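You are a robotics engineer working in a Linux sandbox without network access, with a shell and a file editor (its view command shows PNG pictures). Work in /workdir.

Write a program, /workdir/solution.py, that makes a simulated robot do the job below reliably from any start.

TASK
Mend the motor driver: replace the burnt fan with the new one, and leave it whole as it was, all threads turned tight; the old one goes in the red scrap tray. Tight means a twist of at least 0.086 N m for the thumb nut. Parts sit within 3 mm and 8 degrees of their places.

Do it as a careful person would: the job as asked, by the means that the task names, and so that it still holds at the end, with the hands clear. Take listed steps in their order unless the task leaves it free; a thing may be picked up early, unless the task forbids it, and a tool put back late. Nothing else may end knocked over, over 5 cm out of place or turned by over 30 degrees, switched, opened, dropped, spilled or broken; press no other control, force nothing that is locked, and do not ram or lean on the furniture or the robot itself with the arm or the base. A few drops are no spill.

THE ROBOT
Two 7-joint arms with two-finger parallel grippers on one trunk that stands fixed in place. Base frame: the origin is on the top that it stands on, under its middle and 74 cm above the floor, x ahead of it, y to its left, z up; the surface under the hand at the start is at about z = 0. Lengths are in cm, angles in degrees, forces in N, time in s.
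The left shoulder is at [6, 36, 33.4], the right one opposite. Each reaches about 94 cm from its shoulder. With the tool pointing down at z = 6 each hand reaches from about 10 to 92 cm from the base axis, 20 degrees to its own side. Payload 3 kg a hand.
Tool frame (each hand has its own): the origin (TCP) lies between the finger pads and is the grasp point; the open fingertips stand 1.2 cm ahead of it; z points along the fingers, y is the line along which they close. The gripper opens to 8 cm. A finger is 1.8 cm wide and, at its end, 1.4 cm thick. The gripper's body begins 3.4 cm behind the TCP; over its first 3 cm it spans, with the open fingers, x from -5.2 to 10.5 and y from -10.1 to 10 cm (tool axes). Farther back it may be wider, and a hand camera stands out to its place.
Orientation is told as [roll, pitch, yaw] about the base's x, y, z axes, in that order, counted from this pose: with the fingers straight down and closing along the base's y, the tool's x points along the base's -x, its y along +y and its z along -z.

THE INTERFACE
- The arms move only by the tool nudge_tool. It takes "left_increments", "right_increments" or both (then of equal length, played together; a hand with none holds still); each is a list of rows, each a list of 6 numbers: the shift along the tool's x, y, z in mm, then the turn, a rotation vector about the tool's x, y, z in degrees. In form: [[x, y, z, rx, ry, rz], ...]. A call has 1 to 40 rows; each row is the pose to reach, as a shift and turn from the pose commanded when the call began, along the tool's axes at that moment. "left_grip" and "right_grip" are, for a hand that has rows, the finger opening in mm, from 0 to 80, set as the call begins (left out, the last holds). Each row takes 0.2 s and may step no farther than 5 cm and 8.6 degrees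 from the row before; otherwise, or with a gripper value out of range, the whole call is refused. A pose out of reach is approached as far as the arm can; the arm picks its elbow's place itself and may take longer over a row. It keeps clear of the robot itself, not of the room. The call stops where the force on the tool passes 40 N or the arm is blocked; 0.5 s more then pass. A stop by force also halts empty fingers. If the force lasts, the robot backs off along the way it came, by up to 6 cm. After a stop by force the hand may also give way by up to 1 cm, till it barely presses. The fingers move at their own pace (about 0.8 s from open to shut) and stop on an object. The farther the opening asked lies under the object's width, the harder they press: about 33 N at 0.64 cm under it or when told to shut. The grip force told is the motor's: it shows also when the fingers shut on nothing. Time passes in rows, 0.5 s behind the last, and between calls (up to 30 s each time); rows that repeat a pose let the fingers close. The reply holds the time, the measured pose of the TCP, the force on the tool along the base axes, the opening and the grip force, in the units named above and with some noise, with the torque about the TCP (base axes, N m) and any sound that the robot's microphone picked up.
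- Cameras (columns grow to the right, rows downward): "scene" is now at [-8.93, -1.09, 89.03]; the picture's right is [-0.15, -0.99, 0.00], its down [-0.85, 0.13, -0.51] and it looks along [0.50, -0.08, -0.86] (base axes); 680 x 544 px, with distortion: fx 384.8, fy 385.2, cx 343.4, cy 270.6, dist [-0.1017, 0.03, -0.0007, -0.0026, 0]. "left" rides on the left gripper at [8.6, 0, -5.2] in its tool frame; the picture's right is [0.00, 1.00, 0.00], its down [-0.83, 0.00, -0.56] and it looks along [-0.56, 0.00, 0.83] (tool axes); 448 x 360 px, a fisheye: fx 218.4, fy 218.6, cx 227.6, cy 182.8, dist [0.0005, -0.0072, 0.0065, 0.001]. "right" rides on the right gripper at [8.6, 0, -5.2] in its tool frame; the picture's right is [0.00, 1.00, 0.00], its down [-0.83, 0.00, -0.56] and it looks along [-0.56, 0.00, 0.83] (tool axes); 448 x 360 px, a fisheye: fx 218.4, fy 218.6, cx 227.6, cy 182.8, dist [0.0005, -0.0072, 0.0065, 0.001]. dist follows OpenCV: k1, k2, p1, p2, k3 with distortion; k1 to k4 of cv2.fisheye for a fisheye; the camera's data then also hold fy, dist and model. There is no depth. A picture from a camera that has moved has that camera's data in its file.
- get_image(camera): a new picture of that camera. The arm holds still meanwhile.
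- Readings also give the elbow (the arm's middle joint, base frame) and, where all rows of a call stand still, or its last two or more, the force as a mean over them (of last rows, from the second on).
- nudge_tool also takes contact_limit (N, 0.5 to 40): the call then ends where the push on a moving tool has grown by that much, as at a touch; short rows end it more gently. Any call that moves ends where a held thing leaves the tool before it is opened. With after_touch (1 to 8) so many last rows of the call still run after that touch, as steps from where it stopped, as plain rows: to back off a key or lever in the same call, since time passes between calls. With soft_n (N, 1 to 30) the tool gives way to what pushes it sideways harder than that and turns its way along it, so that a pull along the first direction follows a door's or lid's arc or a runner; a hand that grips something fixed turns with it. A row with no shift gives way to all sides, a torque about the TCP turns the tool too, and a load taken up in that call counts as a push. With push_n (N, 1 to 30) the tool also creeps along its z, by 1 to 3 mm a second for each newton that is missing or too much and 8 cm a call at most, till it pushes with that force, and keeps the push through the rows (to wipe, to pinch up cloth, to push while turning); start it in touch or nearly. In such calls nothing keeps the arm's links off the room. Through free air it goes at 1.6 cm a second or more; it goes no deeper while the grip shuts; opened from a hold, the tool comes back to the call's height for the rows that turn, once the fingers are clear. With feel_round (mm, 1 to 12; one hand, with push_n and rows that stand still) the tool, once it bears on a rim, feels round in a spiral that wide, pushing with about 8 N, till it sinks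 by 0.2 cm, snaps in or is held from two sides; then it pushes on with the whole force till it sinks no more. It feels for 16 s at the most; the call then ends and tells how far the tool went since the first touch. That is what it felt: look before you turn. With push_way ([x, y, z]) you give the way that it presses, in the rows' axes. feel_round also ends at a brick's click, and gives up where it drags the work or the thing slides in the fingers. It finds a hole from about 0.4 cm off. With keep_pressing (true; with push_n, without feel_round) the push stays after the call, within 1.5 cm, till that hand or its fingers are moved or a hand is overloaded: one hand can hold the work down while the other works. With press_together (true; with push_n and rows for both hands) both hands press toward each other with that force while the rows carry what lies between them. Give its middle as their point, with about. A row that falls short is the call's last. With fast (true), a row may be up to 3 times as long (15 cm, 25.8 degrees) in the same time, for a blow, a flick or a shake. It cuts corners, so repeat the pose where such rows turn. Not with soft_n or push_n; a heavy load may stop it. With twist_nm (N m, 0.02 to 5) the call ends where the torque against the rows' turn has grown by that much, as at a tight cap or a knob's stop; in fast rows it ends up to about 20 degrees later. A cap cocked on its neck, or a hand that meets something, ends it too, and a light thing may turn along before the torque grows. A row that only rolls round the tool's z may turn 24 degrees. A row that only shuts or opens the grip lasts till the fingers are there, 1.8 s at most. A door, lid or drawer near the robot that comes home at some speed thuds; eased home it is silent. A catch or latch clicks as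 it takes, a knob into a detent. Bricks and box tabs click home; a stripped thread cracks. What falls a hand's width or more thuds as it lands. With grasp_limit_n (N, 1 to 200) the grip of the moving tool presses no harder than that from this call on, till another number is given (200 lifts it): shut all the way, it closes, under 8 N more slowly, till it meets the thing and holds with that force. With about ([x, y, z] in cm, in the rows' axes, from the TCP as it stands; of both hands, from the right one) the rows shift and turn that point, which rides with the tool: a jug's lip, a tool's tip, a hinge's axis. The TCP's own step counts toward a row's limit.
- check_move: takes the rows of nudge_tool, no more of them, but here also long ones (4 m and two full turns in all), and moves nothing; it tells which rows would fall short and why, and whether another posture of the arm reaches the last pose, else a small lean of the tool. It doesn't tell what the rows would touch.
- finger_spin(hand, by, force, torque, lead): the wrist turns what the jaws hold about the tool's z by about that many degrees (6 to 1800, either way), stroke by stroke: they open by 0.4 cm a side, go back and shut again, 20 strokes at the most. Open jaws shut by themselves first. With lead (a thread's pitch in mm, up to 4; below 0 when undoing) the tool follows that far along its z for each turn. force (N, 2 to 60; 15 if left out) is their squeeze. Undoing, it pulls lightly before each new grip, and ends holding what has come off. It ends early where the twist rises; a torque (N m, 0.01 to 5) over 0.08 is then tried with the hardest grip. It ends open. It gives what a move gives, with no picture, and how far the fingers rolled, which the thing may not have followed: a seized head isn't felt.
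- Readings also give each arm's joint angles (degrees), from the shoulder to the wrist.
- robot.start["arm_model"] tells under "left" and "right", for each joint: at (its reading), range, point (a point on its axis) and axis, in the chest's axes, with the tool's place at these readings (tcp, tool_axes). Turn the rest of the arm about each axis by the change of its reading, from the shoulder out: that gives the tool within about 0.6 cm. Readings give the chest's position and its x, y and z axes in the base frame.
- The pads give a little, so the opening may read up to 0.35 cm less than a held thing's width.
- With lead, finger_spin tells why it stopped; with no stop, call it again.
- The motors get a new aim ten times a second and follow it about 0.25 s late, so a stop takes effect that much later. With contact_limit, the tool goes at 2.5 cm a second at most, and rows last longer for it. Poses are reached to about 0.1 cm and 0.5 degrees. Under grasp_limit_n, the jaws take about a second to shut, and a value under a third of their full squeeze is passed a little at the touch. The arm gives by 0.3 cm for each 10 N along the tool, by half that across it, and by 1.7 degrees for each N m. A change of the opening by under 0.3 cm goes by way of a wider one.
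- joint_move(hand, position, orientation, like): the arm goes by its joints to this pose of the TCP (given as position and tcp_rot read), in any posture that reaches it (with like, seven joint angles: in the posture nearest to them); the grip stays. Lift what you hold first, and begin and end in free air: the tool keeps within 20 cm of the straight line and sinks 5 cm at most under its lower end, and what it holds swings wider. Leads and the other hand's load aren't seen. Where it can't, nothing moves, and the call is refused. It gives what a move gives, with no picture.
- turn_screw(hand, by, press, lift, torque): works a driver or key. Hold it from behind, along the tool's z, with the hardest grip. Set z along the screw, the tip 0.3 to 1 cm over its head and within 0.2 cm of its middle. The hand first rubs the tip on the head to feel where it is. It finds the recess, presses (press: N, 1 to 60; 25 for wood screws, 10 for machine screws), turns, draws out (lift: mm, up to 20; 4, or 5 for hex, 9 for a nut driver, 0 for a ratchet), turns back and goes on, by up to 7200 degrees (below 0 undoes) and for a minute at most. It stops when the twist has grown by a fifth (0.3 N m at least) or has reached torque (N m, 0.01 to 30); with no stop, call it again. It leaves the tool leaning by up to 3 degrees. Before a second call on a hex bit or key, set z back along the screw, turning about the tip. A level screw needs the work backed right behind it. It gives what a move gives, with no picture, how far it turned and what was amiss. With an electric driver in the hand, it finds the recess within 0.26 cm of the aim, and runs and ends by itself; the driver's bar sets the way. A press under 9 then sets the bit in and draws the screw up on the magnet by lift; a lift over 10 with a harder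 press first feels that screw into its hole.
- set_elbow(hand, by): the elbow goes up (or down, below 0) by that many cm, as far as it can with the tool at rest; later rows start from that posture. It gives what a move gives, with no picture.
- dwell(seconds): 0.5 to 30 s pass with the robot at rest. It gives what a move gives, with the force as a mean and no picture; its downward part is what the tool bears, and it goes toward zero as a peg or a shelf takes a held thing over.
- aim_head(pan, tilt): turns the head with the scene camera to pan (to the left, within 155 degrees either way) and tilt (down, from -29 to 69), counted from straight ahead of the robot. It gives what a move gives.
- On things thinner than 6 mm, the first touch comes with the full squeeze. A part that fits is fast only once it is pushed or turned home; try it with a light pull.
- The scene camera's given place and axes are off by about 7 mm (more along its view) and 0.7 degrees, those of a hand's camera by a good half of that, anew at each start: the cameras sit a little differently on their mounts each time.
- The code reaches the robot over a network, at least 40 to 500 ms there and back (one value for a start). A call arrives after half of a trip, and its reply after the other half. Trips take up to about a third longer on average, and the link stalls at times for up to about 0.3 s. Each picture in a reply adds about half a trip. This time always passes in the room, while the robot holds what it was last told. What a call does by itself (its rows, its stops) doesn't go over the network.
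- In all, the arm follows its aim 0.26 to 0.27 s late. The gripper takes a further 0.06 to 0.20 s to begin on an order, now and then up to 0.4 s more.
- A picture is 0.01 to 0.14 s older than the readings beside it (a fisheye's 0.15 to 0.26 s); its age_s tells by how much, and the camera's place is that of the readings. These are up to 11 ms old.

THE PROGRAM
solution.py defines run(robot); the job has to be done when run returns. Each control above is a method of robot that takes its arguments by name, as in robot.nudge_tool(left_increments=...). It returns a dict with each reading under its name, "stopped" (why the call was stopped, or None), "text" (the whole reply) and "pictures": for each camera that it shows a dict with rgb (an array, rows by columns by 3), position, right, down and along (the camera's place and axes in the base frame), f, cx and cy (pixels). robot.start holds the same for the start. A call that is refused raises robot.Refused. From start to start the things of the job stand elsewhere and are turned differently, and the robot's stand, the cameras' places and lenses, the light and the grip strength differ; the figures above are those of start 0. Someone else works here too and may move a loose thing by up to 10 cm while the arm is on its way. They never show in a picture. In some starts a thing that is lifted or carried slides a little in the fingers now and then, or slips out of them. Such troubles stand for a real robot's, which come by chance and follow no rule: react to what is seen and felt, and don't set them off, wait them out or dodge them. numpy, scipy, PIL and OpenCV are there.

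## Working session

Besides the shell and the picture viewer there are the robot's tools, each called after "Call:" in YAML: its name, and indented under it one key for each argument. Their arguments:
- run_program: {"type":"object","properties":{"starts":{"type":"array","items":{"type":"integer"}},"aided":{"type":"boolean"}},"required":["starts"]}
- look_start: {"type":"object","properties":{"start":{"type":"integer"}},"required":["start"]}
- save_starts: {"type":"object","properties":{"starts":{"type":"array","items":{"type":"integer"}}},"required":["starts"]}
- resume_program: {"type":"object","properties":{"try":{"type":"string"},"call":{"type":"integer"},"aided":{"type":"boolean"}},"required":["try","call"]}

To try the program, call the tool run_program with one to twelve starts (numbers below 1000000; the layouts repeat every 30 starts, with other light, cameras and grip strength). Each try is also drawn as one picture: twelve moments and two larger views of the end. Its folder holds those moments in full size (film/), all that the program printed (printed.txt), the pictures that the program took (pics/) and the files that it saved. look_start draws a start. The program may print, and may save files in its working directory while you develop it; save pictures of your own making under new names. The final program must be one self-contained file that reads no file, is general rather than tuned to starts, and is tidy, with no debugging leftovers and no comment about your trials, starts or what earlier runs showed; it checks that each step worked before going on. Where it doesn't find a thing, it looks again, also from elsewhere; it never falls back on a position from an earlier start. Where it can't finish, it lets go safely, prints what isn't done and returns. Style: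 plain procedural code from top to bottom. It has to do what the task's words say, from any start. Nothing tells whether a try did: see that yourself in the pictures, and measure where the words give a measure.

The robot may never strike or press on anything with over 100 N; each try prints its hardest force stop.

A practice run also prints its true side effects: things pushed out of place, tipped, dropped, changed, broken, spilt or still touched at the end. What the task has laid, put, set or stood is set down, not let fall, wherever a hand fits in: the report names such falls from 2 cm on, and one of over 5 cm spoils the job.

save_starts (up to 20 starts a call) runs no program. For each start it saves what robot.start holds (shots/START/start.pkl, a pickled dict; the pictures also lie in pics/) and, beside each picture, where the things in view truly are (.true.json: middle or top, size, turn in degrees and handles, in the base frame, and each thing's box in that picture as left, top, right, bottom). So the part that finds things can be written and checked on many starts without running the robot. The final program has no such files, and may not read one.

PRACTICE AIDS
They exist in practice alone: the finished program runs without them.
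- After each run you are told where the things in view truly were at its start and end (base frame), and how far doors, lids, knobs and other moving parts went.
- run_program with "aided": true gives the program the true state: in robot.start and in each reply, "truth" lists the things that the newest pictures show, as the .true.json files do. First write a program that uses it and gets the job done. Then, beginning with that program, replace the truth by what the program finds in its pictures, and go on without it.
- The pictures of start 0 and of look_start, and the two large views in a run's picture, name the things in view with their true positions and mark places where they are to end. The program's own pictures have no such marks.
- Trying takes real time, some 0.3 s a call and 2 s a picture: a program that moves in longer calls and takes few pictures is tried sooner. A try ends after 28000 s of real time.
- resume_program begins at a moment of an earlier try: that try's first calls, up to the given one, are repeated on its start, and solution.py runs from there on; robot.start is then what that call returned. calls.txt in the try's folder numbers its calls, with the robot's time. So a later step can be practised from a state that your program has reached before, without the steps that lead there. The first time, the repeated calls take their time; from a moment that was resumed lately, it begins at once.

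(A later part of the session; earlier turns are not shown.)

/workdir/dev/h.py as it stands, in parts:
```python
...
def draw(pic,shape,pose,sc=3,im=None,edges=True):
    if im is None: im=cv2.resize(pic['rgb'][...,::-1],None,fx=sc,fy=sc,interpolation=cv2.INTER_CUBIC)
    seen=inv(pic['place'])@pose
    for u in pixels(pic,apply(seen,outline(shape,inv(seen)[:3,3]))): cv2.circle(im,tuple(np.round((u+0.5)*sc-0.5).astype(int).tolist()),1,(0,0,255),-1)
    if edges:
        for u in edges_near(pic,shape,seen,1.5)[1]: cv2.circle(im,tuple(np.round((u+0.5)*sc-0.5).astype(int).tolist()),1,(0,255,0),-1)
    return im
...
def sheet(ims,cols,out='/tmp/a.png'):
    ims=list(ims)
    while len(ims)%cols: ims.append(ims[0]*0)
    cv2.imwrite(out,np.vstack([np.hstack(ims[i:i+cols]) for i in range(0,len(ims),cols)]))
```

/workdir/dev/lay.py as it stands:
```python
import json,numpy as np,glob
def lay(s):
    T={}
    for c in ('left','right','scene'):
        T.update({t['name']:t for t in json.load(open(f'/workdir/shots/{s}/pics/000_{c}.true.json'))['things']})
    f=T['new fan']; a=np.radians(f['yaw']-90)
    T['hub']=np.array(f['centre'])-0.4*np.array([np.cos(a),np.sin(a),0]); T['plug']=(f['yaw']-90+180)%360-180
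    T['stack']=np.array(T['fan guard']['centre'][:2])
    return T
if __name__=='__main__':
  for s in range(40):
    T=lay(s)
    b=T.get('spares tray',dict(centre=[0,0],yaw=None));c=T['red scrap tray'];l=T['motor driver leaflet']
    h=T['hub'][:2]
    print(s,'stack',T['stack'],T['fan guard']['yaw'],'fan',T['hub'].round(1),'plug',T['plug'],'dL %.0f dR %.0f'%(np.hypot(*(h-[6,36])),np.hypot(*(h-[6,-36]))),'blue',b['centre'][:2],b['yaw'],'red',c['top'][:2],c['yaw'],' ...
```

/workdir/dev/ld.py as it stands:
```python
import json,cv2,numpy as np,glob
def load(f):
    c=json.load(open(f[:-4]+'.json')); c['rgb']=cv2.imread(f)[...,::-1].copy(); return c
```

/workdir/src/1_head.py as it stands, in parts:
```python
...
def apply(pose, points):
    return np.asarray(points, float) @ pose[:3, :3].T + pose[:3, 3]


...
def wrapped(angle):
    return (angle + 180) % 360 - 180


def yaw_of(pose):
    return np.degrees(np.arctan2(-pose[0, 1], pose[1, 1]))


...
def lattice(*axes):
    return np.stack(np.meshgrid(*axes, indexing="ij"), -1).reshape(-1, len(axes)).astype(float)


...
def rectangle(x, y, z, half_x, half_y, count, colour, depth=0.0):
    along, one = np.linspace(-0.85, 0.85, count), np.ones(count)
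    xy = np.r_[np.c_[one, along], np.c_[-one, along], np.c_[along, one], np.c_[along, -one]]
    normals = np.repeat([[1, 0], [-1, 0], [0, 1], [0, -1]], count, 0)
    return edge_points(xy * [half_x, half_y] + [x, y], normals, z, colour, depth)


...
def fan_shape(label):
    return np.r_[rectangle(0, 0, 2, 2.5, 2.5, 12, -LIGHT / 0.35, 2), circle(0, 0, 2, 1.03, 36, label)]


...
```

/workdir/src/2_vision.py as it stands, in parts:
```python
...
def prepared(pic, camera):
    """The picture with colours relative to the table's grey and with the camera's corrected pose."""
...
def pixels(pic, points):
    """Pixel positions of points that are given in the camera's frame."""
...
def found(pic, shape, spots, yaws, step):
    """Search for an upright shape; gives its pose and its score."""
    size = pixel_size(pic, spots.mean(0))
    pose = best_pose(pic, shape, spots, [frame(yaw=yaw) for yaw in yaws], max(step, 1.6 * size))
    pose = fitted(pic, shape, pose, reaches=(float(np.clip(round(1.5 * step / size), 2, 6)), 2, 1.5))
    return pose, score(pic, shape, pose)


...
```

View /tmp/a.png

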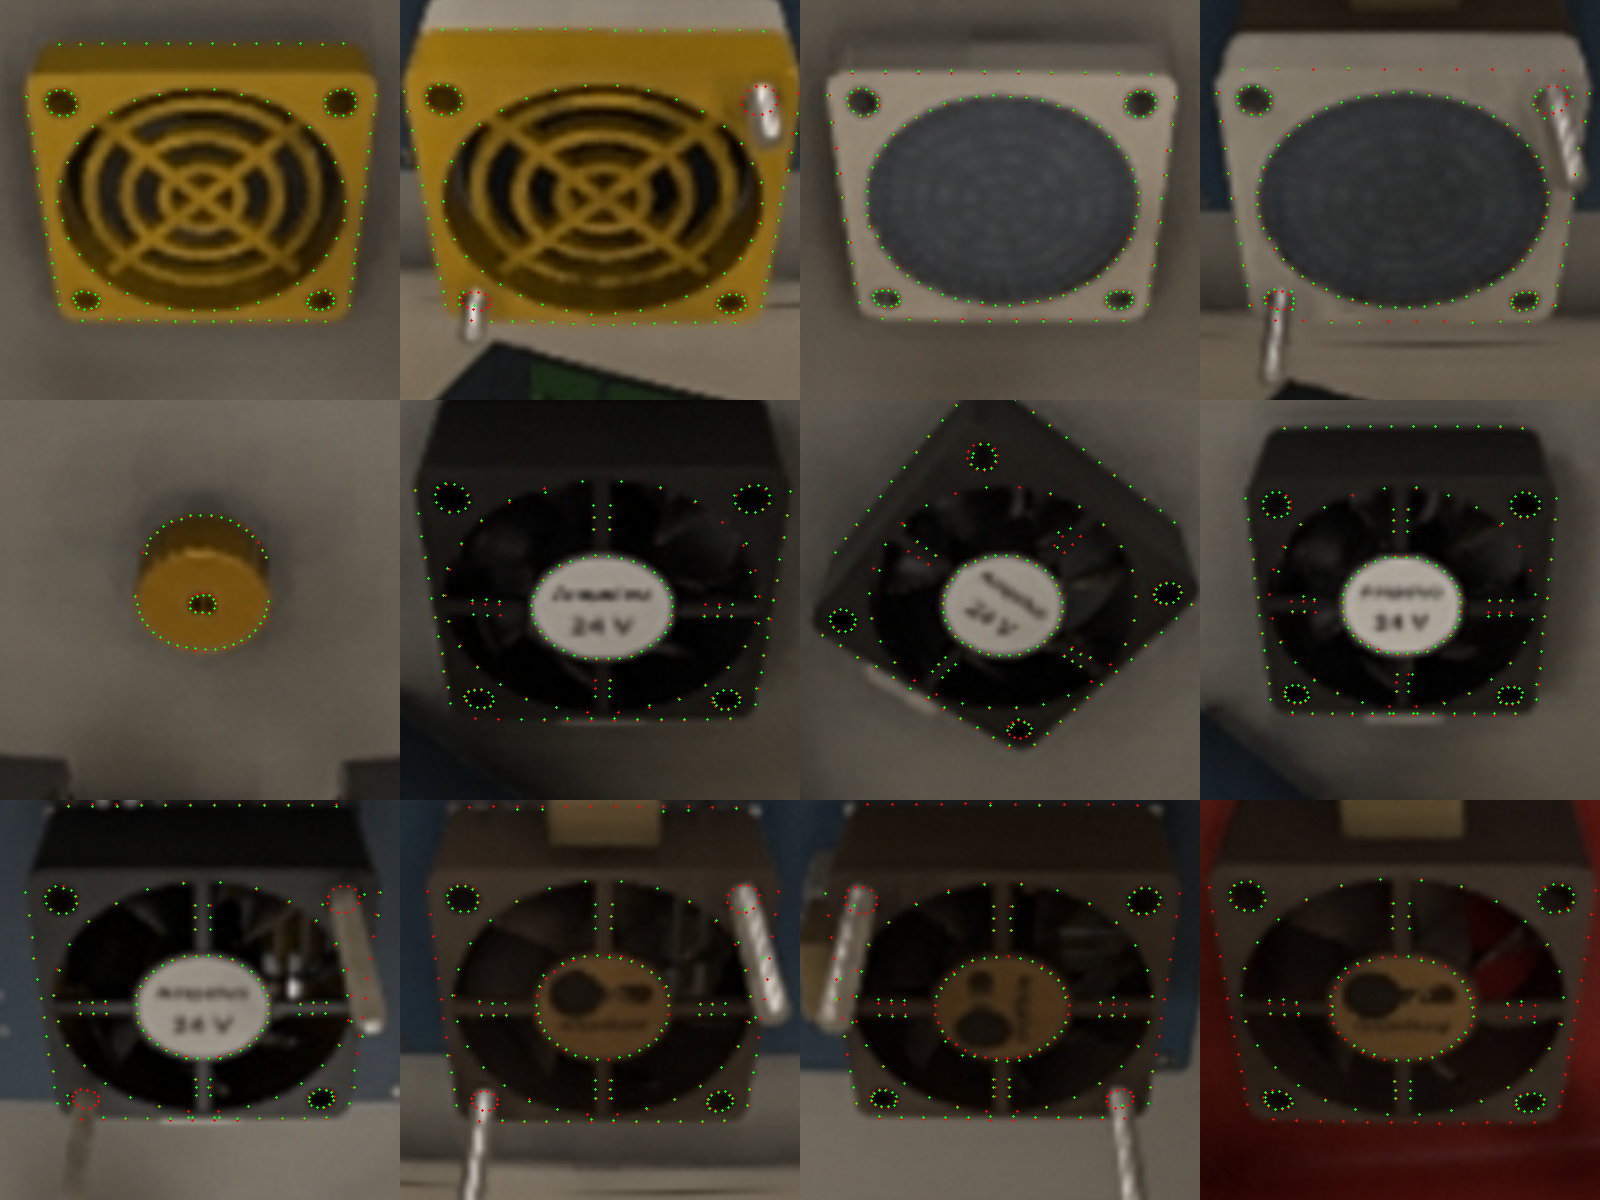

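```bash
cd /workdir && cat > dev/t4.py <<'E'
exec(open('dev/h.py').read())
ims=[]
def grid(x0,x1,y0,y1,st,z=0): return lattice(np.arange(x0,x1,st),np.arange(y0,y1,st),[z])
for s in range(int(sys.argv[1]),int(sys.argv[2])):
    p=prepared(pickle.load(open(f'shots/{s}/start.pkl','rb'))['pictures']['scene'],'scene'); L=lay(s)
    t=time.time(); out=''
    im=None
    D,sc=found(p,np.r_[SHAPES['driver'],rectangle(0,0,8.8,2.5,2.5,12,YELLOW/0.4,0.9)],grid(12,45,-20,20,0.5),[-8,0,8],0.5)
    e=D[:2,3]-L['stack']; out+='drv %s y%.0f %.2f |'%(e.round(1),yaw_of(D),sc); im=draw(p,SHAPES['driver'],D,2,im,False)
    for name,key,yaws,S,st in (('scrap tray','red scrap tray',range(-90,90,10),None,0.8),('spares tray','spares tray',range(-45,45,10),None,0.8),('new fan',None,range(-45,45,15),fan_shape(LIGHT/0.6),0.4),('leaflet','motor driver leaflet',range(-30,31,4),None,0.8)):
        S=SHAPES[name] if S is None else S
        g=grid(5,55,-48,48,st) if name!='leaflet' else grid(30,60,-30,30,st)
        if name=='new fan': g=grid(5,50,-5,48,st)
        T,sc=found(p,S,g,yaws,st); im=draw(p,S,T,2,im,False)
        if name=='new fan': tr=L['hub'][:2]; y=L['plug']
        elif key in L: tr=np.array(L[key].get('centre') or L[key]['top'])[:2]; y=L[key]['yaw']+90
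        else: tr=np.zeros(2); y=0
        if name=='leaflet': tr=tr-9.65*np.array([np.cos(np.radians(y)),np.sin(np.radians(y))])
        out+=' %s %s y%.0f %.2f |'%(name[:5],(T[:2,3]-e-tr).round(1),wrapped(yaw_of(T)-y) if name in('scrap tray','leaflet') else wrapped(4*(yaw_of(T)-y))/4,sc)
    print(s,out,'%.0fs'%(time.time()-t),flush=True)
    u=(pixels(p,apply(inv(p['place']),[[33,0,3]]))[0]*2).astype(int); im=cv2.copyMakeBorder(im,400,400,400,400,0)
    ims.append(im[u[1]+400-300:u[1]+400+200,u[0]+400-380:u[0]+400+380])
sheet(ims[:6],2,'/tmp/a%s.png'%sys.argv[1])
E
(python3 dev/t4.py 0 20 > /tmp/o1 & python3 dev/t4.py 20 40 > /tmp/o2; wait); cat /tmp/o1 /tmp/o2
```

```text
0 drv [0.5 0.2] y0 0.68 | scrap [-0.  -0.3] y-0 0.89 | spare [0.3 0. ] y-0 0.68 | new f [ 0.  -0.1] y-0 0.98 | leafl [ 0.1 -0.2] y-0 0.81 | 10s
1 drv [0.7 1.2] y0 0.75 | scrap [-0.1 -0.3] y-0 0.98 | spare [24.1 27.5] y-4 0.71 | new f [0.2 0.5] y-1 0.87 | leafl [ 0.6 -0.2] y-1 0.73 | 10s
2 drv [ 1.  -0.9] y1 0.77 | scrap [ 0.3 -0.5] y0 0.89 | spare [-0.2  0.1] y1 0.80 | new f [-0.2 -0.1] y1 1.00 | leafl [ 0.5 -0.2] y1 0.83 | 7s
3 drv [-0.6 -0.4] y-2 0.67 | scrap [-0.3  0.1] y-1 0.96 | spare [24.  28.1] y25 0.69 | new f [-0.2  0.1] y-1 0.96 | leafl [-0.   0.1] y-1 0.90 | 8s
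4 drv [ 1.  -0.3] y0 0.70 | scrap [ 0.1 -0.2] y0 0.98 | spare [0.1 0.2] y0 0.75 | new f [ 0.  -0.1] y-1 0.95 | leafl [ 0.3 -0.1] y0 0.82 | 8s
5 drv [-0.5  1.9] y0 0.67 | scrap [-0.1 -0.3] y1 0.98 | spare [0.4 0.1] y1 0.44 | new f [-0.  -0.4] y1 0.93 | leafl [ 0.1 -0.4] y-0 0.88 | 10s
6 drv [ 1.4 -0.5] y1 0.72 | scrap [ 0.4 -0.4] y1 1.00 | spare [-0.2 -0.2] y0 0.72 | new f [-0.3 -0.5] y1 1.00 | leafl [0.3 0.1] y1 0.82 | 8s
7 drv [-0.6 -0.7] y1 0.74 | scrap [-0.2  0.1] y0 0.99 | spare [0.  0.1] y-0 0.48 | new f [ 0.  -0.3] y0 1.00 | leafl [-0.2 -0.4] y-1 0.95 | 9s
8 drv [0.9 0.1] y1 0.73 | scrap [ 0.1 -0.6] y1 0.97 | spare [0.  0.7] y0 0.57 | new f [-0.4  0.2] y-0 1.00 | leafl [ 0.3 -0.6] y-0 0.74 | 8s
9 drv [1.4 0.7] y-1 0.71 | scrap [-0.2 -0.5] y-0 0.96 | spare [0.8 0.5] y-1 0.62 | new f [0.3 0.1] y-1 0.98 | leafl [ 0.8 -0.6] y-1 0.69 | 9s
10 drv [-0.7 -0.3] y-4 0.63 | scrap [-0.1 -0.1] y-2 0.99 | spare [25.5 25.7] y2 0.59 | new f [0.2 0. ] y1 0.84 | leafl [-0.1 -0.2] y-0 0.87 | 9s
11 drv [ 0.6 -0.6] y-3 0.66 | scrap [-0.1 -0.2] y0 1.00 | spare [26.1 23.2] y0 0.69 | new f [-0.2  0.1] y-0 1.00 | leafl [0.3 0.1] y-0 0.87 | 8s
12 drv [1.1 1.9] y0 0.72 | scrap [ 0.3 -0.5] y0 1.00 | spare [-0.1  0.9] y1 0.61 | new f [-0.1  0.6] y1 0.99 | leafl [ 0.3 -0.2] y0 0.78 | 8s
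13 drv [ 0.  -0.8] y2 0.70 | scrap [0.3 0.1] y1 0.94 | spare [-0.4  0.2] y-0 0.61 | new f [-0.8 -0.2] y1 0.98 | leafl [-0.2  0. ] y1 0.85 | 8s
14 drv [0.8 0.3] y1 0.68 | scrap [-0.1 -0.2] y0 0.96 | spare [0.5 0.9] y-0 0.63 | new f [-0.2  0.1] y0 0.97 | leafl [ 0.3 -0.3] y-0 0.76 | 8s
15 drv [ 0.4 -0.4] y1 0.72 | scrap [-0. -0.] y1 0.95 | spare [25.1 21.9] y34 0.77 | new f [0.  0.2] y0 0.93 | leafl [0.3 0.2] y0 0.79 | 9s
16 drv [ 1.2 -0.1] y1 0.77 | scrap [0.2 0.1] y2 0.99 | spare [0.  0.2] y1 0.52 | new f [-0.1 -0.1] y0 1.00 | leafl [0.2 0. ] y-0 0.82 | 10s
17 drv [-1.6 -0.3] y2 0.70 | scrap [0.4 0.3] y1 0.92 | spare [-0.   0.2] y-1 0.51 | new f [-0.1 -0.1] y2 1.00 | leafl [-0.  -0.1] y0 0.65 | 11s
18 drv [0.1 0.2] y0 0.68 | scrap [-0.3 -0.1] y-1 0.76 | spare [ 0.5 -0.1] y-1 0.70 | new f [ 0.3 -0.5] y-0 0.97 | leafl [-0.2  0.1] y-1 0.82 | 11s
19 drv [1.3 1.8] y1 0.71 | scrap [-0.   0.1] y1 0.92 | spare [0.2 0.3] y1 0.54 | new f [-0.  -0.1] y0 1.00 | leafl [0.2 0.1] y-0 0.80 | 9s
20 drv [-0.6  1.3] y1 0.64 | scrap [0.1 0.1] y3 0.95 | spare [0.1 0. ] y-1 0.58 | new f [-0.  -0.2] y-2 0.75 | leafl [-0.1  0. ] y-1 0.84 | 9s
21 drv [-0.4  1.5] y-0 0.71 | scrap [-0.1 -0.3] y0 0.87 | spare [24.8 25.2] y33 0.72 | new f [ 0.1 -0.1] y0 0.81 | leafl [ 0.1 -0.1] y-0 0.82 | 10s
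22 drv [ 1.2 -0.7] y1 0.75 | scrap [ 0.3 -0.1] y1 0.93 | spare [23.3 33.5] y16 0.51 | new f [-0.1 -0. ] y-0 0.98 | leafl [0.2 0.1] y0 0.83 | 8s
23 drv [1.4 0.1] y1 0.78 | scrap [ 0.2 -0.2] y-0 1.00 | spare [0.1 0.4] y-0 0.56 | new f [-0.1 -0. ] y-1 1.00 | leafl [ 0.2 -0. ] y-1 0.86 | 8s
24 drv [2.4 2.1] y-2 0.73 | scrap [ 0.3 -0.2] y0 0.94 | spare [-0.1  0.4] y0 0.69 | new f [-0.2 -0.3] y0 1.00 | leafl [0.4 0.1] y1 0.82 | 8s
25 drv [-0.1 -0.6] y0 0.62 | scrap [ 0.2 -0.6] y-0 0.97 | spare [26.9 26.1] y-22 0.65 | new f [-0.2 -0.4] y0 1.00 | leafl [ 0.1 -0.3] y1 0.83 | 9s
26 drv [-0.4  2.4] y1 0.66 | scrap [-0.  -0.2] y-0 0.98 | spare [30.  31.4] y24 0.49 | new f [0.3 0.1] y-1 0.80 | leafl [ 0.2 -0.2] y-0 0.90 | 8s
27 drv [-0.7 -0.3] y1 0.63 | scrap [-0.2 -0.1] y1 0.80 | spare [26.4 16.8] y3 0.64 | new f [-0.5 -0.6] y-0 1.00 | leafl [-0.4 -0.5] y1 0.79 | 8s
28 drv [-0.6  1.8] y-3 0.71 | scrap [ 0.2 -0.1] y0 1.00 | spare [19.6 37.3] y-2 0.37 | new f [-0.2 -0.1] y0 0.99 | leafl [-0.1  0. ] y-1 0.87 | 8s
29 drv [ 1.6 -0.3] y0 0.69 | scrap [0.2 0. ] y-0 0.96 | spare [26.9 33.9] y-2 0.55 | new f [0. 0.] y2 0.99 | leafl [ 0.2 -0. ] y-1 0.81 | 8s
30 drv [-0.6  0.7] y-1 0.68 | scrap [-0.4 -0.4] y-0 0.96 | spare [0.3 0.2] y-1 0.73 | new f [0.1 0. ] y-2 0.99 | leafl [-0.1 -0.3] y-1 0.92 | 8s
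31 drv [ 0.5 -1. ] y1 0.77 | scrap [0.3 0. ] y0 0.97 | spare [ 0.4 -0. ] y-1 0.60 | new f [ 0.3 -0.1] y-1 0.86 | leafl [ 0.2 -0.3] y-0 0.81 | 8s
32 drv [ 0.1 -0.7] y-4 0.67 | scrap [ 0.1 -0.3] y0 0.92 | spare [-0.   0.6] y0 0.69 | new f [-0.1  0.2] y-0 0.99 | leafl [0.3 0.2] y0 0.68 | 8s
33 drv [ 0.7 -1.6] y-1 0.77 | scrap [ 0.1 -0.3] y-0 0.96 | spare [0.1 0.1] y0 0.73 | new f [-0.  -0.2] y1 0.95 | leafl [ 0.3 -0.1] y0 0.84 | 8s
34 drv [ 1.9 -0.7] y-0 0.75 | scrap [ 0.3 -0.3] y0 1.00 | spare [18.9 23.3] y0 0.78 | new f [0.2 0.2] y0 0.94 | leafl [ 0.7 -0.4] y1 0.64 | 8s
35 drv [0.  0.9] y2 0.71 | scrap [0.  0.3] y0 0.92 | spare [-0.1 -0.1] y1 0.41 | new f [-0.3 -0.4] y2 0.95 | leafl [-0.5 -0.1] y-2 0.85 | 10s
36 drv [0.4 0.7] y1 0.68 | scrap [ 0.3 -0.4] y1 0.96 | spare [-0.1 -0.1] y1 0.68 | new f [-0.2 -0.5] y2 1.00 | leafl [0.1 0. ] y1 0.83 | 11s
37 drv [0.4 0.8] y0 0.72 | scrap [-0.2 -0.5] y-1 0.99 | spare [0.3 0.5] y-0 0.48 | new f [-0.  -0.1] y0 1.00 | leafl [ 0.2 -0.4] y-1 0.90 | 9s
38 drv [ 0.3 -0.3] y-2 0.73 | scrap [-0.1 -0.1] y-0 0.96 | spare [0.5 0.2] y-0 0.52 | new f [ 0.  -0.1] y0 1.00 | leafl [ 0.1 -0.1] y-1 0.89 | 11s
39 drv [ 0.3 -1. ] y1 0.75 | scrap [-0.1 -0.3] y-0 0.96 | spare [0.4 0.4] y-2 0.59 | new f [-0.  0.] y-1 0.97 | leafl [ 0.3 -0.1] y-0 0.89 | 13s
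```

View /tmp/a0.png

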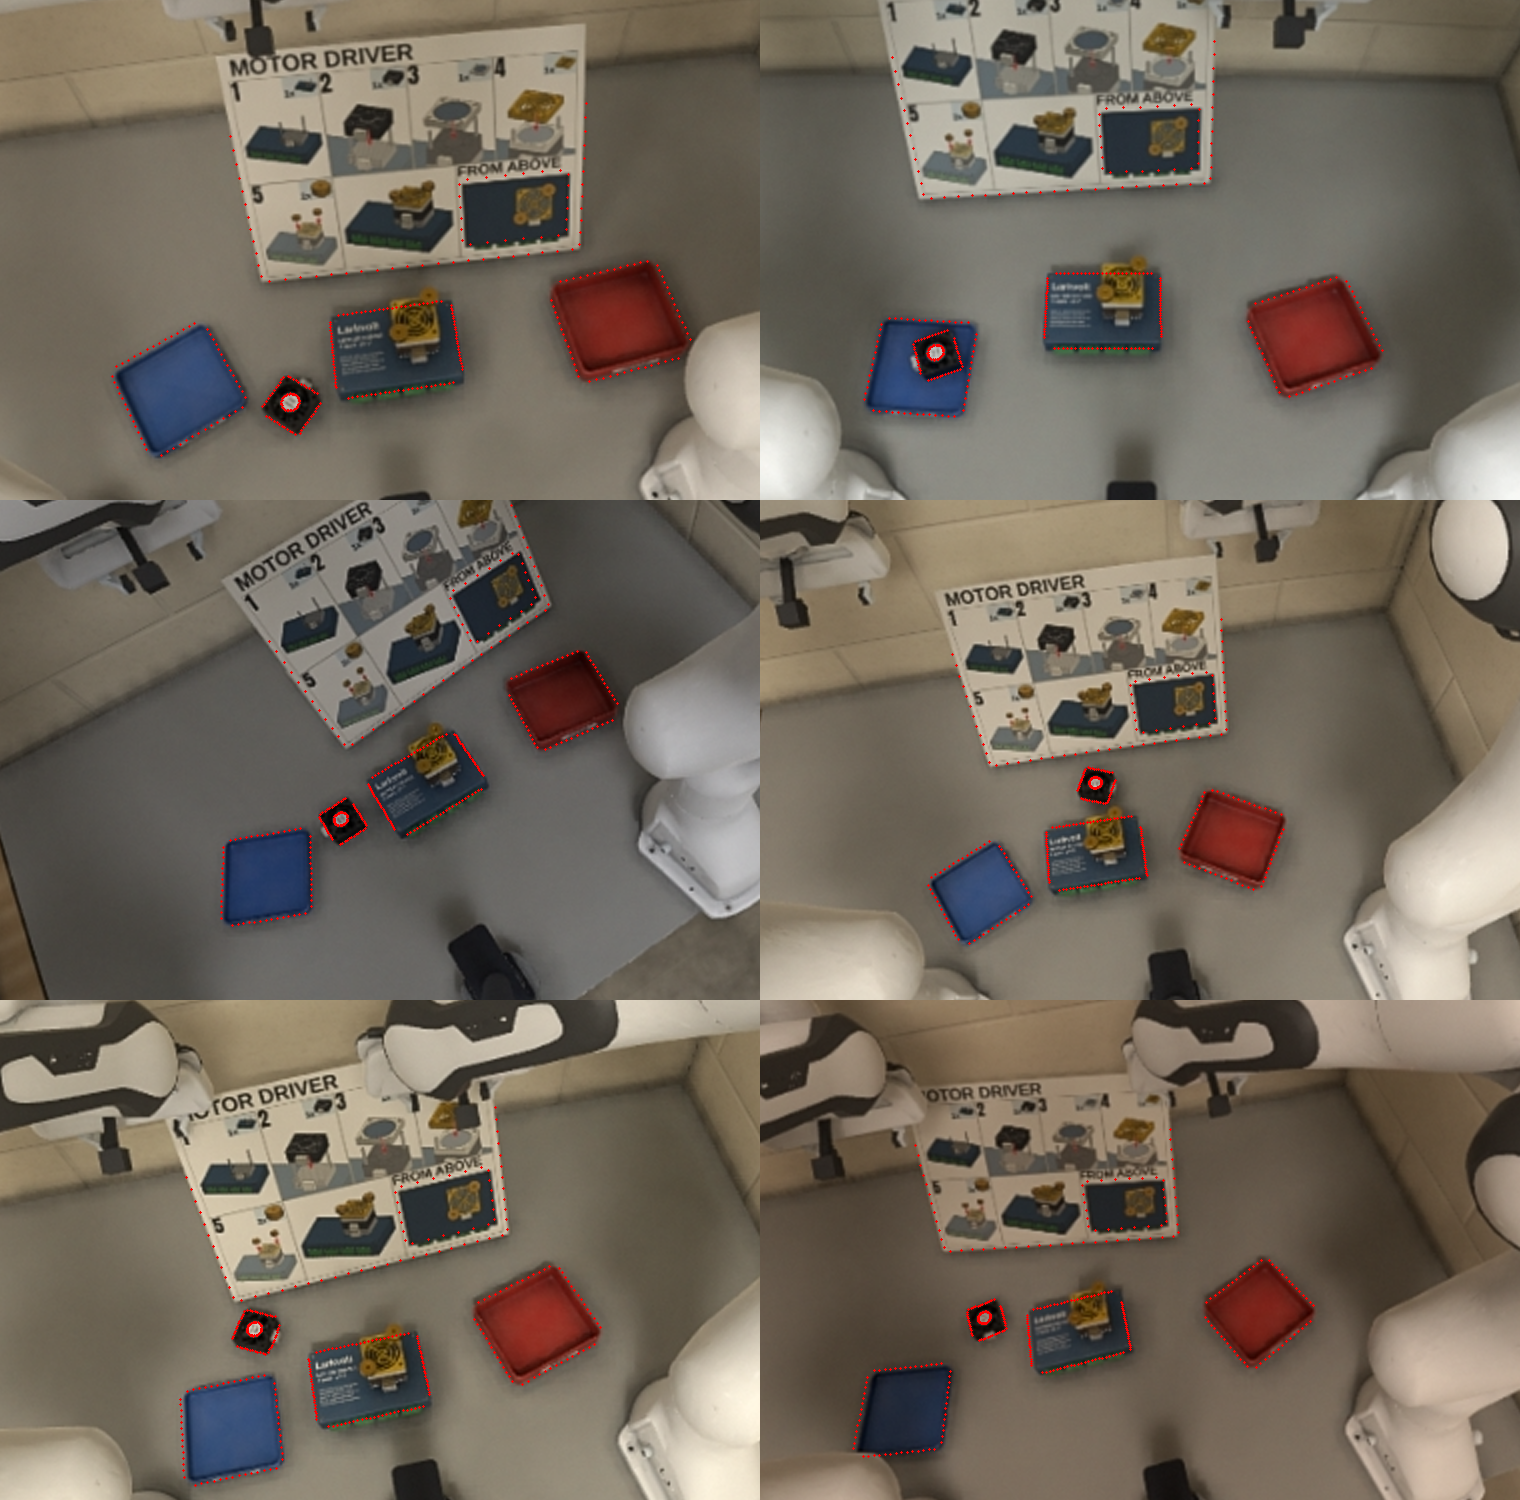

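```bash
cd /workdir && ls runs/008_start0 runs/010_start0; grep -n -i -E "spin|rolled|thread" runs/008_start0/printed.txt | cut -c1-420 | head -14; echo; grep -n -i -E "spin|rolled|thread" runs/007_start0/printed.txt runs/006_start0/printed.txt runs/005_start0/printed.txt | cut -c1-420 | head -14
```

```text
runs/008_start0:
calls.txt
film
film.png
pics
printed.txt
solution.py

runs/010_start0:
calls.txt
film
film.png
pics
printed.txt
solution.py
1:spin t 397.8 [29.01, -5.68, 11.24] [-0.2, -0.6, 40.7] F [0.7, -0.3, -0.5] T [-0.02, 0.01, 0.0] gap 1.94 33.4 fingers rolled: -360.0 / strokes: 3 / stopped: it has come off its thread and is still held

runs/007_start0/printed.txt:13:spin t 296.1 [29.05, -5.68, 10.41] [-0.2, 0.2, 39.7] F [0.6, 0.7, 0.4] T [0.0, 0.01, -0.01] gap 3.14 0.0 fingers rolled: -940.0 / strokes: 6
runs/007_start0/printed.txt:14:spin t 366.7 [28.95, -5.72, 10.55] [-0.1, -0.2, 40.0] F [0.0, -0.2, -0.4] T [0.01, -0.02, -0.03] gap 3.15 0.2 fingers rolled: -900.0 / strokes: 6
runs/005_start0/printed.txt:17:spin t 73.9 [25.05, -1.66, 10.35] [0.5, -0.5, 0.6] F [0.1, -0.2, -0.3] T [0.01, -0.01, -0.02] gap 3.13 0.0 stop None []
runs/005_start0/printed.txt:18:fingers rolled: -720.0 / strokes: 5
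runs/005_start0/printed.txt:20:spin t 132.5 [25.04, -1.67, 10.53] [0.9, -1.0, 0.9] F [0.7, -0.2, 0.7] T [0.04, 0.02, 0.01] gap 3.13 0.0 stop None []
runs/005_start0/printed.txt:21:fingers rolled: -720.0 / strokes: 5
runs/005_start0/printed.txt:23:spin t 190.2 [24.98, -1.69, 10.65] [1.4, -1.3, 0.9] F [0.6, 0.7, 0.4] T [0.0, 0.01, -0.01] gap 3.13 0.0 stop None []
runs/005_start0/printed.txt:24:fingers rolled: -720.0 / strokes: 5
runs/005_start0/printed.txt:26:spin t 207.1 [25.01, -1.65, 11.11] [0.6, -1.9, 30.9] F [-0.1, 0.3, -0.7] T [-0.03, 0.01, 0.04] gap 1.95 33.0 stop it has come off its thread and is still held []
runs/005_start0/printed.txt:27:fingers rolled: -210.0 / strokes: 2 / stopped: it has come off its thread and is still held
```

```bash
cd /workdir && for r in 009 010 011; do echo == $r; grep -v -E "^   (pic|\[)" runs/${r}_start0/printed.txt | cut -c1-330 | grep -E "push|felt|sank|sunk|twist|feel|crept" | head -8; done; grep -n "finger_spin" runs/008_start0/calls.txt | head -3; sed -n 20,34p runs/008_start0/calls.txt | cut -c1-200
```

```text
== 009
move->[27.08 -3.7  11.6 ] t 618.1 [26.92, -3.69, 6.79] [0.0, -0.2, 179.8] F [0.2, -1.5, 0.0] T [-0.05, 0.04, -0.01] gap 4.93 33.2 the left tool went since the first touch: [-0.12, 0.01, 0.0] / stopped in row 6 (left hand): it sank and bears again, or is held from two sides; the commanded pose is now the measured one
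== 010
== 011
17:17 73.1 s finger_spin
19:19 130.8 s finger_spin
21:21 188.6 s finger_spin
20 130.8 s get_image
21 188.6 s finger_spin
22 188.6 s get_image
23 205.8 s finger_spin
24 205.9 s get_image
25 206.9 s nudge_tool
26 206.9 s get_image
27 207.9 s nudge_tool
28 210.1 s nudge_tool
29 211.5 s nudge_tool
30 212.2 s nudge_tool
31 213.7 s nudge_tool
32 214.7 s nudge_tool
33 214.8 s get_image
34 216.1 s nudge_tool
```

```bash
cd /workdir && for r in 006 007 008 009 010 011; do echo == $r; sed -n '/^def run/,$p' runs/${r}_start0/solution.py | cut -c1-220 | head -24; done | head -130; grep -v -E "^   (pic|\[)" runs/006_start0/printed.txt | cut -c1-260 | tail -14
```

```text
== 006
def run(robot):
    note(robot.start)
    h='left'
    move(robot,h,[55,8,34])
    r=move(robot,h,[25.1,-1.7,34])
    r=move(robot,h,[25.1,-1.7,16],ori(0))
    c=np.zeros(3); p0=pose(h)[0]
    def st(d,n=1,hold=1,**kw):
        nonlocal c
        rows=[[float(d[0]*(i+1)/n),float(d[1]*(i+1)/n),float(d[2]*(i+1)/n),0,0,0] for i in range(n)]
        r=note(robot.nudge_tool(left_increments=rows+[rows[-1]]*hold,**kw))
        c=c+np.array(d)*[-1,1,-1]
        print(d,n,'err',np.round((pose(h)[0]-p0)*10-c,1),r['left_tcp_rot'],r['left_joint angles'],r['time_s'])
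    for i in range(4): st([0,0,0])
    for i in range(6): st([0.3,0,0])
    for i in range(6): st([-0.3,0,0])
    for i in range(6): st([0,0.3,0])
    for i in range(6): st([0,-0.3,0])
    for i in range(5): st([0,0,2])
    for i in range(5): st([0,0,-2])
    for i in range(3):
        st([0,0,20],4); st([0,0,-20],4)
    for i in range(3):
        st([0,0,20],4,contact_limit=5); st([0,0,-20],4)
== 007
def run(robot):
    note(robot.start)
    h='left'; sync(h)
    up(robot,h,14); pic(robot,h,'nut held')
    park(robot,h,[34,22],1.4,32)
    exact(robot,h,[29,-5.7,12],ori(0),grip=32)
    exact(robot,h,[29,-5.7,10.25],ori(0))
    r=note(robot.finger_spin(hand=h,by=-1800,lead=-0.7,force=30)); show(h,r,'spin'); sync(h)
    r=note(robot.finger_spin(hand=h,by=-1800,lead=-0.7,force=30)); show(h,r,'spin'); sync(h)
    pic(robot,h)
    park(robot,h,[34,17],1.4,32)
    looks(robot,h,'nonuts')
    g=true('fan guard'); c=g['centre']; yaw=g['yaw']+90
    exact(robot,h,[c[0],c[1],9.3],ori(yaw),grip=62)
    pic(robot,h); grip(robot,h,0); pic(robot,h)
    up(robot,h,10.8,step=0.3,contact_limit=10); pic(robot,h,'guard held')
    up(robot,h,14); pic(robot,h,'guard held')
    park(robot,h,[40,32],1.4,62)
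    looks(robot,h,'filter top')
    exact(robot,h,[c[0],c[1],10.5],ori(yaw),grip=62)
    exact(robot,h,[c[0],c[1],8.4],ori(yaw),grip=62)
    pic(robot,h); grip(robot,h,0); pic(robot,h)
    up(robot,h,10.8,step=0.3,contact_limit=10); pic(robot,h,'filter held')
    up(robot,h,14); pic(robot,h,'filter held')
== 008
def run(robot):
    note(robot.start)
    h='left'; sync(h)
    for i in range(4):
        r=note(robot.finger_spin(hand=h,by=-1800,lead=-0.7,force=30)); show(h,r,'spin'); sync(h)
        if r['stopped']: break
    pic(robot,h)
    park(robot,h,[32,14],1.4,32)
    looks(robot,h,'nonuts')
    g=true('fan guard'); c=g['centre']; yaw=g['yaw']+90
    exact(robot,h,[c[0],c[1],9.3],ori(yaw),grip=62)
    grip(robot,h,0); pic(robot,h)
    r=up(robot,h,10.8,step=0.3,contact_limit=10); pic(robot,h,'guard held')
    if r['stopped']: return
    up(robot,h,14); pic(robot,h,'guard held')
    park(robot,h,[40,33],1.4,62)
    looks(robot,h,'filter top')
    exact(robot,h,[c[0],c[1],8.4],ori(yaw),grip=62)
    grip(robot,h,0); pic(robot,h)
    r=up(robot,h,10.8,step=0.3,contact_limit=10); pic(robot,h,'filter held')
    if r['stopped']: return
    up(robot,h,14); pic(robot,h,'filter held')
    park(robot,h,[40,44],1.4,62)
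    looks(robot,h,'burnt top')
== 009
def run(robot):
    note(robot.start)
    h='left'; sync(h)
    up(robot,h,14)
    move(robot,h,[21.6,12,14],ori(-39),grip=62)
    exact(robot,h,[21.6,12,6],ori(-39)); brief(robot,h,'new fan')
    exact(robot,h,[21.6,12,1.8],ori(-39)); grip(robot,h,0); brief(robot,h,'new fan')
    up(robot,h,13); turn(robot,h,-39,-180)
    c=np.array([27.0,-3.7])
    exact(robot,h,[c[0],c[1],11.7],ori(-180)); brief(robot,h,'new fan')
    for dx,dy in ((0,0),(0.08,0),(0.15,0),(0.25,0),(-0.08,0),(-0.15,0),(0,0.1),(0,0.18),(0,-0.1),(0,-0.18)):
        move(robot,h,[c[0]+dx,c[1]+dy,11.7],ori(-180))
        r=move(robot,h,[c[0]+dx,c[1]+dy,10.5],step=0.15,contact_limit=5)
        up(robot,h,11.9,quiet=True)
    brief(robot,h,'new fan')
    for i in range(3):
        move(robot,h,[c[0]+0.08*i,c[1],11.6],ori(-180))
        r=move(robot,h,CMD[h][0],push_n=5,feel_round=4,hold=5)
        brief(robot,h,'new fan')
        r=move(robot,h,CMD[h][0],push_n=5,hold=20)
        brief(robot,h,'new fan')
        if i<2: up(robot,h,11.9,step=1)
    grip(robot,h,62)
    up(robot,h,12); brief(robot,h,'new fan')
== 010
def run(robot):
    note(robot.start)
    h='left'; sync(h)
    up(robot,h,14)
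    move(robot,h,[21.6,12,14],ori(-39),grip=62)
    exact(robot,h,[21.6,12,1.8],ori(-39),n=2); grip(robot,h,0)
    up(robot,h,13); turn(robot,h,-39,-180)
    c=np.array([27.0,-3.7])
    onto(robot,h,c,11.4,6.8,-180,'new fan')
    turn(robot,h,-180,0)
    for name,xy,ze in (('dust filter',[40,44],8.4),('fan guard',[40,33],9.3)):
        move(robot,h,[xy[0],xy[1],12],ori(0)); up(robot,h,6); brief(robot,h,name)
        t=true(name); yaw=t['yaw']+90
        exact(robot,h,[t['centre'][0],t['centre'][1],1.4],ori(yaw),n=2); grip(robot,h,0)
        up(robot,h,12); move(robot,h,[c[0],c[1],12],ori(0))
        onto(robot,h,c,11.0,ze,0,name)
    move(robot,h,[32,14,12],ori(0),grip=34); up(robot,h,6); brief(robot,h,'thumb nut')
    t=true('thumb nut',np.array([32,14]))
    exact(robot,h,[t['centre'][0],t['centre'][1],1.45],ori(0),n=2); grip(robot,h,0)
    up(robot,h,12); exact(robot,h,[25.0,-1.7,11.4],ori(0)); brief(robot,h,'thumb nut')
    for dx in (0,0.1,0.2,0.3,-0.1,-0.2,0):
        move(robot,h,[25.0+dx,-1.7,11.4])
        move(robot,h,[25.0+dx,-1.7,10.3],step=0.12,contact_limit=4); 
        if dx: up(robot,h,11.5,quiet=True,contact_limit=8)
== 011
def run(robot):
    note(robot.start)
    h='left'; sync(h)
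    brief(robot,h,'thumb nut')
[0, 0, -20] 4 err [ 0.5  0.  -2.8] [0.0, 0.0, 0.0] [33.7, -3.3, 30.1, 151.9, 3.2, 31.0, 61.1] 44.8
[0, 0, 20] 4 err [ 1.  -0.1 -3.3] [0.0, 0.0, 0.0] [33.2, 0.6, 30.0, 152.0, -0.7, 27.4, 63.8] 46.4
[0, 0, -20] 4 err [ 0.2 -0.5 -2.7] [0.0, 0.0, 0.0] [33.7, -3.2, 30.3, 151.8, 3.2, 31.0, 61.2] 47.9
[0, 0, 20] 4 err [ 0.9 -0.2 -2.3] [0.0, 0.0, 0.0] [33.1, 0.4, 30.2, 152.0, -0.4, 27.6, 63.7] 49.5
[0, 0, -20] 4 err [ 1.2 -0.3 -1.6] [0.0, 0.0, 0.0] [33.6, -3.4, 30.3, 151.7, 3.3, 31.3, 61.0] 51.1
[0, 0, 20] 4 err [ 0.2 -0.9 -2.3] [0.0, 0.0, 0.0] [33.1, 0.4, 30.3, 152.0, -0.5, 27.6, 63.8] 52.6
[0, 0, -20] 4 err [ 0.4  0.6 -2.1] [0.0, 0.0, 0.0] [33.5, -3.5, 30.4, 151.9, 3.4, 31.1, 60.9] 54.2
[0, 0, 20] 4 err [ 0.2  0.  -2.4] [0.0, 0.0, 0.0] [33.0, 0.4, 30.4, 152.1, -0.4, 27.6, 63.7] 55.8
[0, 0, -20] 4 err [ 1.  -0.7 -2.6] [0.0, 0.0, 0.0] [33.4, -3.2, 30.5, 151.7, 3.1, 31.1, 61.1] 57.3
[0, 0, 20] 4 err [ 0.9 -0.2 -2.4] [0.0, 0.0, 0.0] [32.9, 0.4, 30.4, 152.1, -0.5, 27.6, 63.7] 58.9
[0, 0, -20] 4 err [ 0.8 -0.3 -1.8] [0.0, 0.0, 0.0] [33.3, -3.3, 30.6, 151.7, 3.3, 31.2, 61.0] 60.5
dwell [ 0.8 -0.3 -1.8] [-0.5, 0.6, 0.2] [0.01, 0.03, -0.02]
dwell [ 0.8 -0.3 -1.8] [0.0, -0.9, 0.2] [0.0, 0.0, 0.01]
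dwell [ 0.8 -0.3 -1.8] [0.7, 0.0, 0.3] [0.0, -0.02, -0.03]
```

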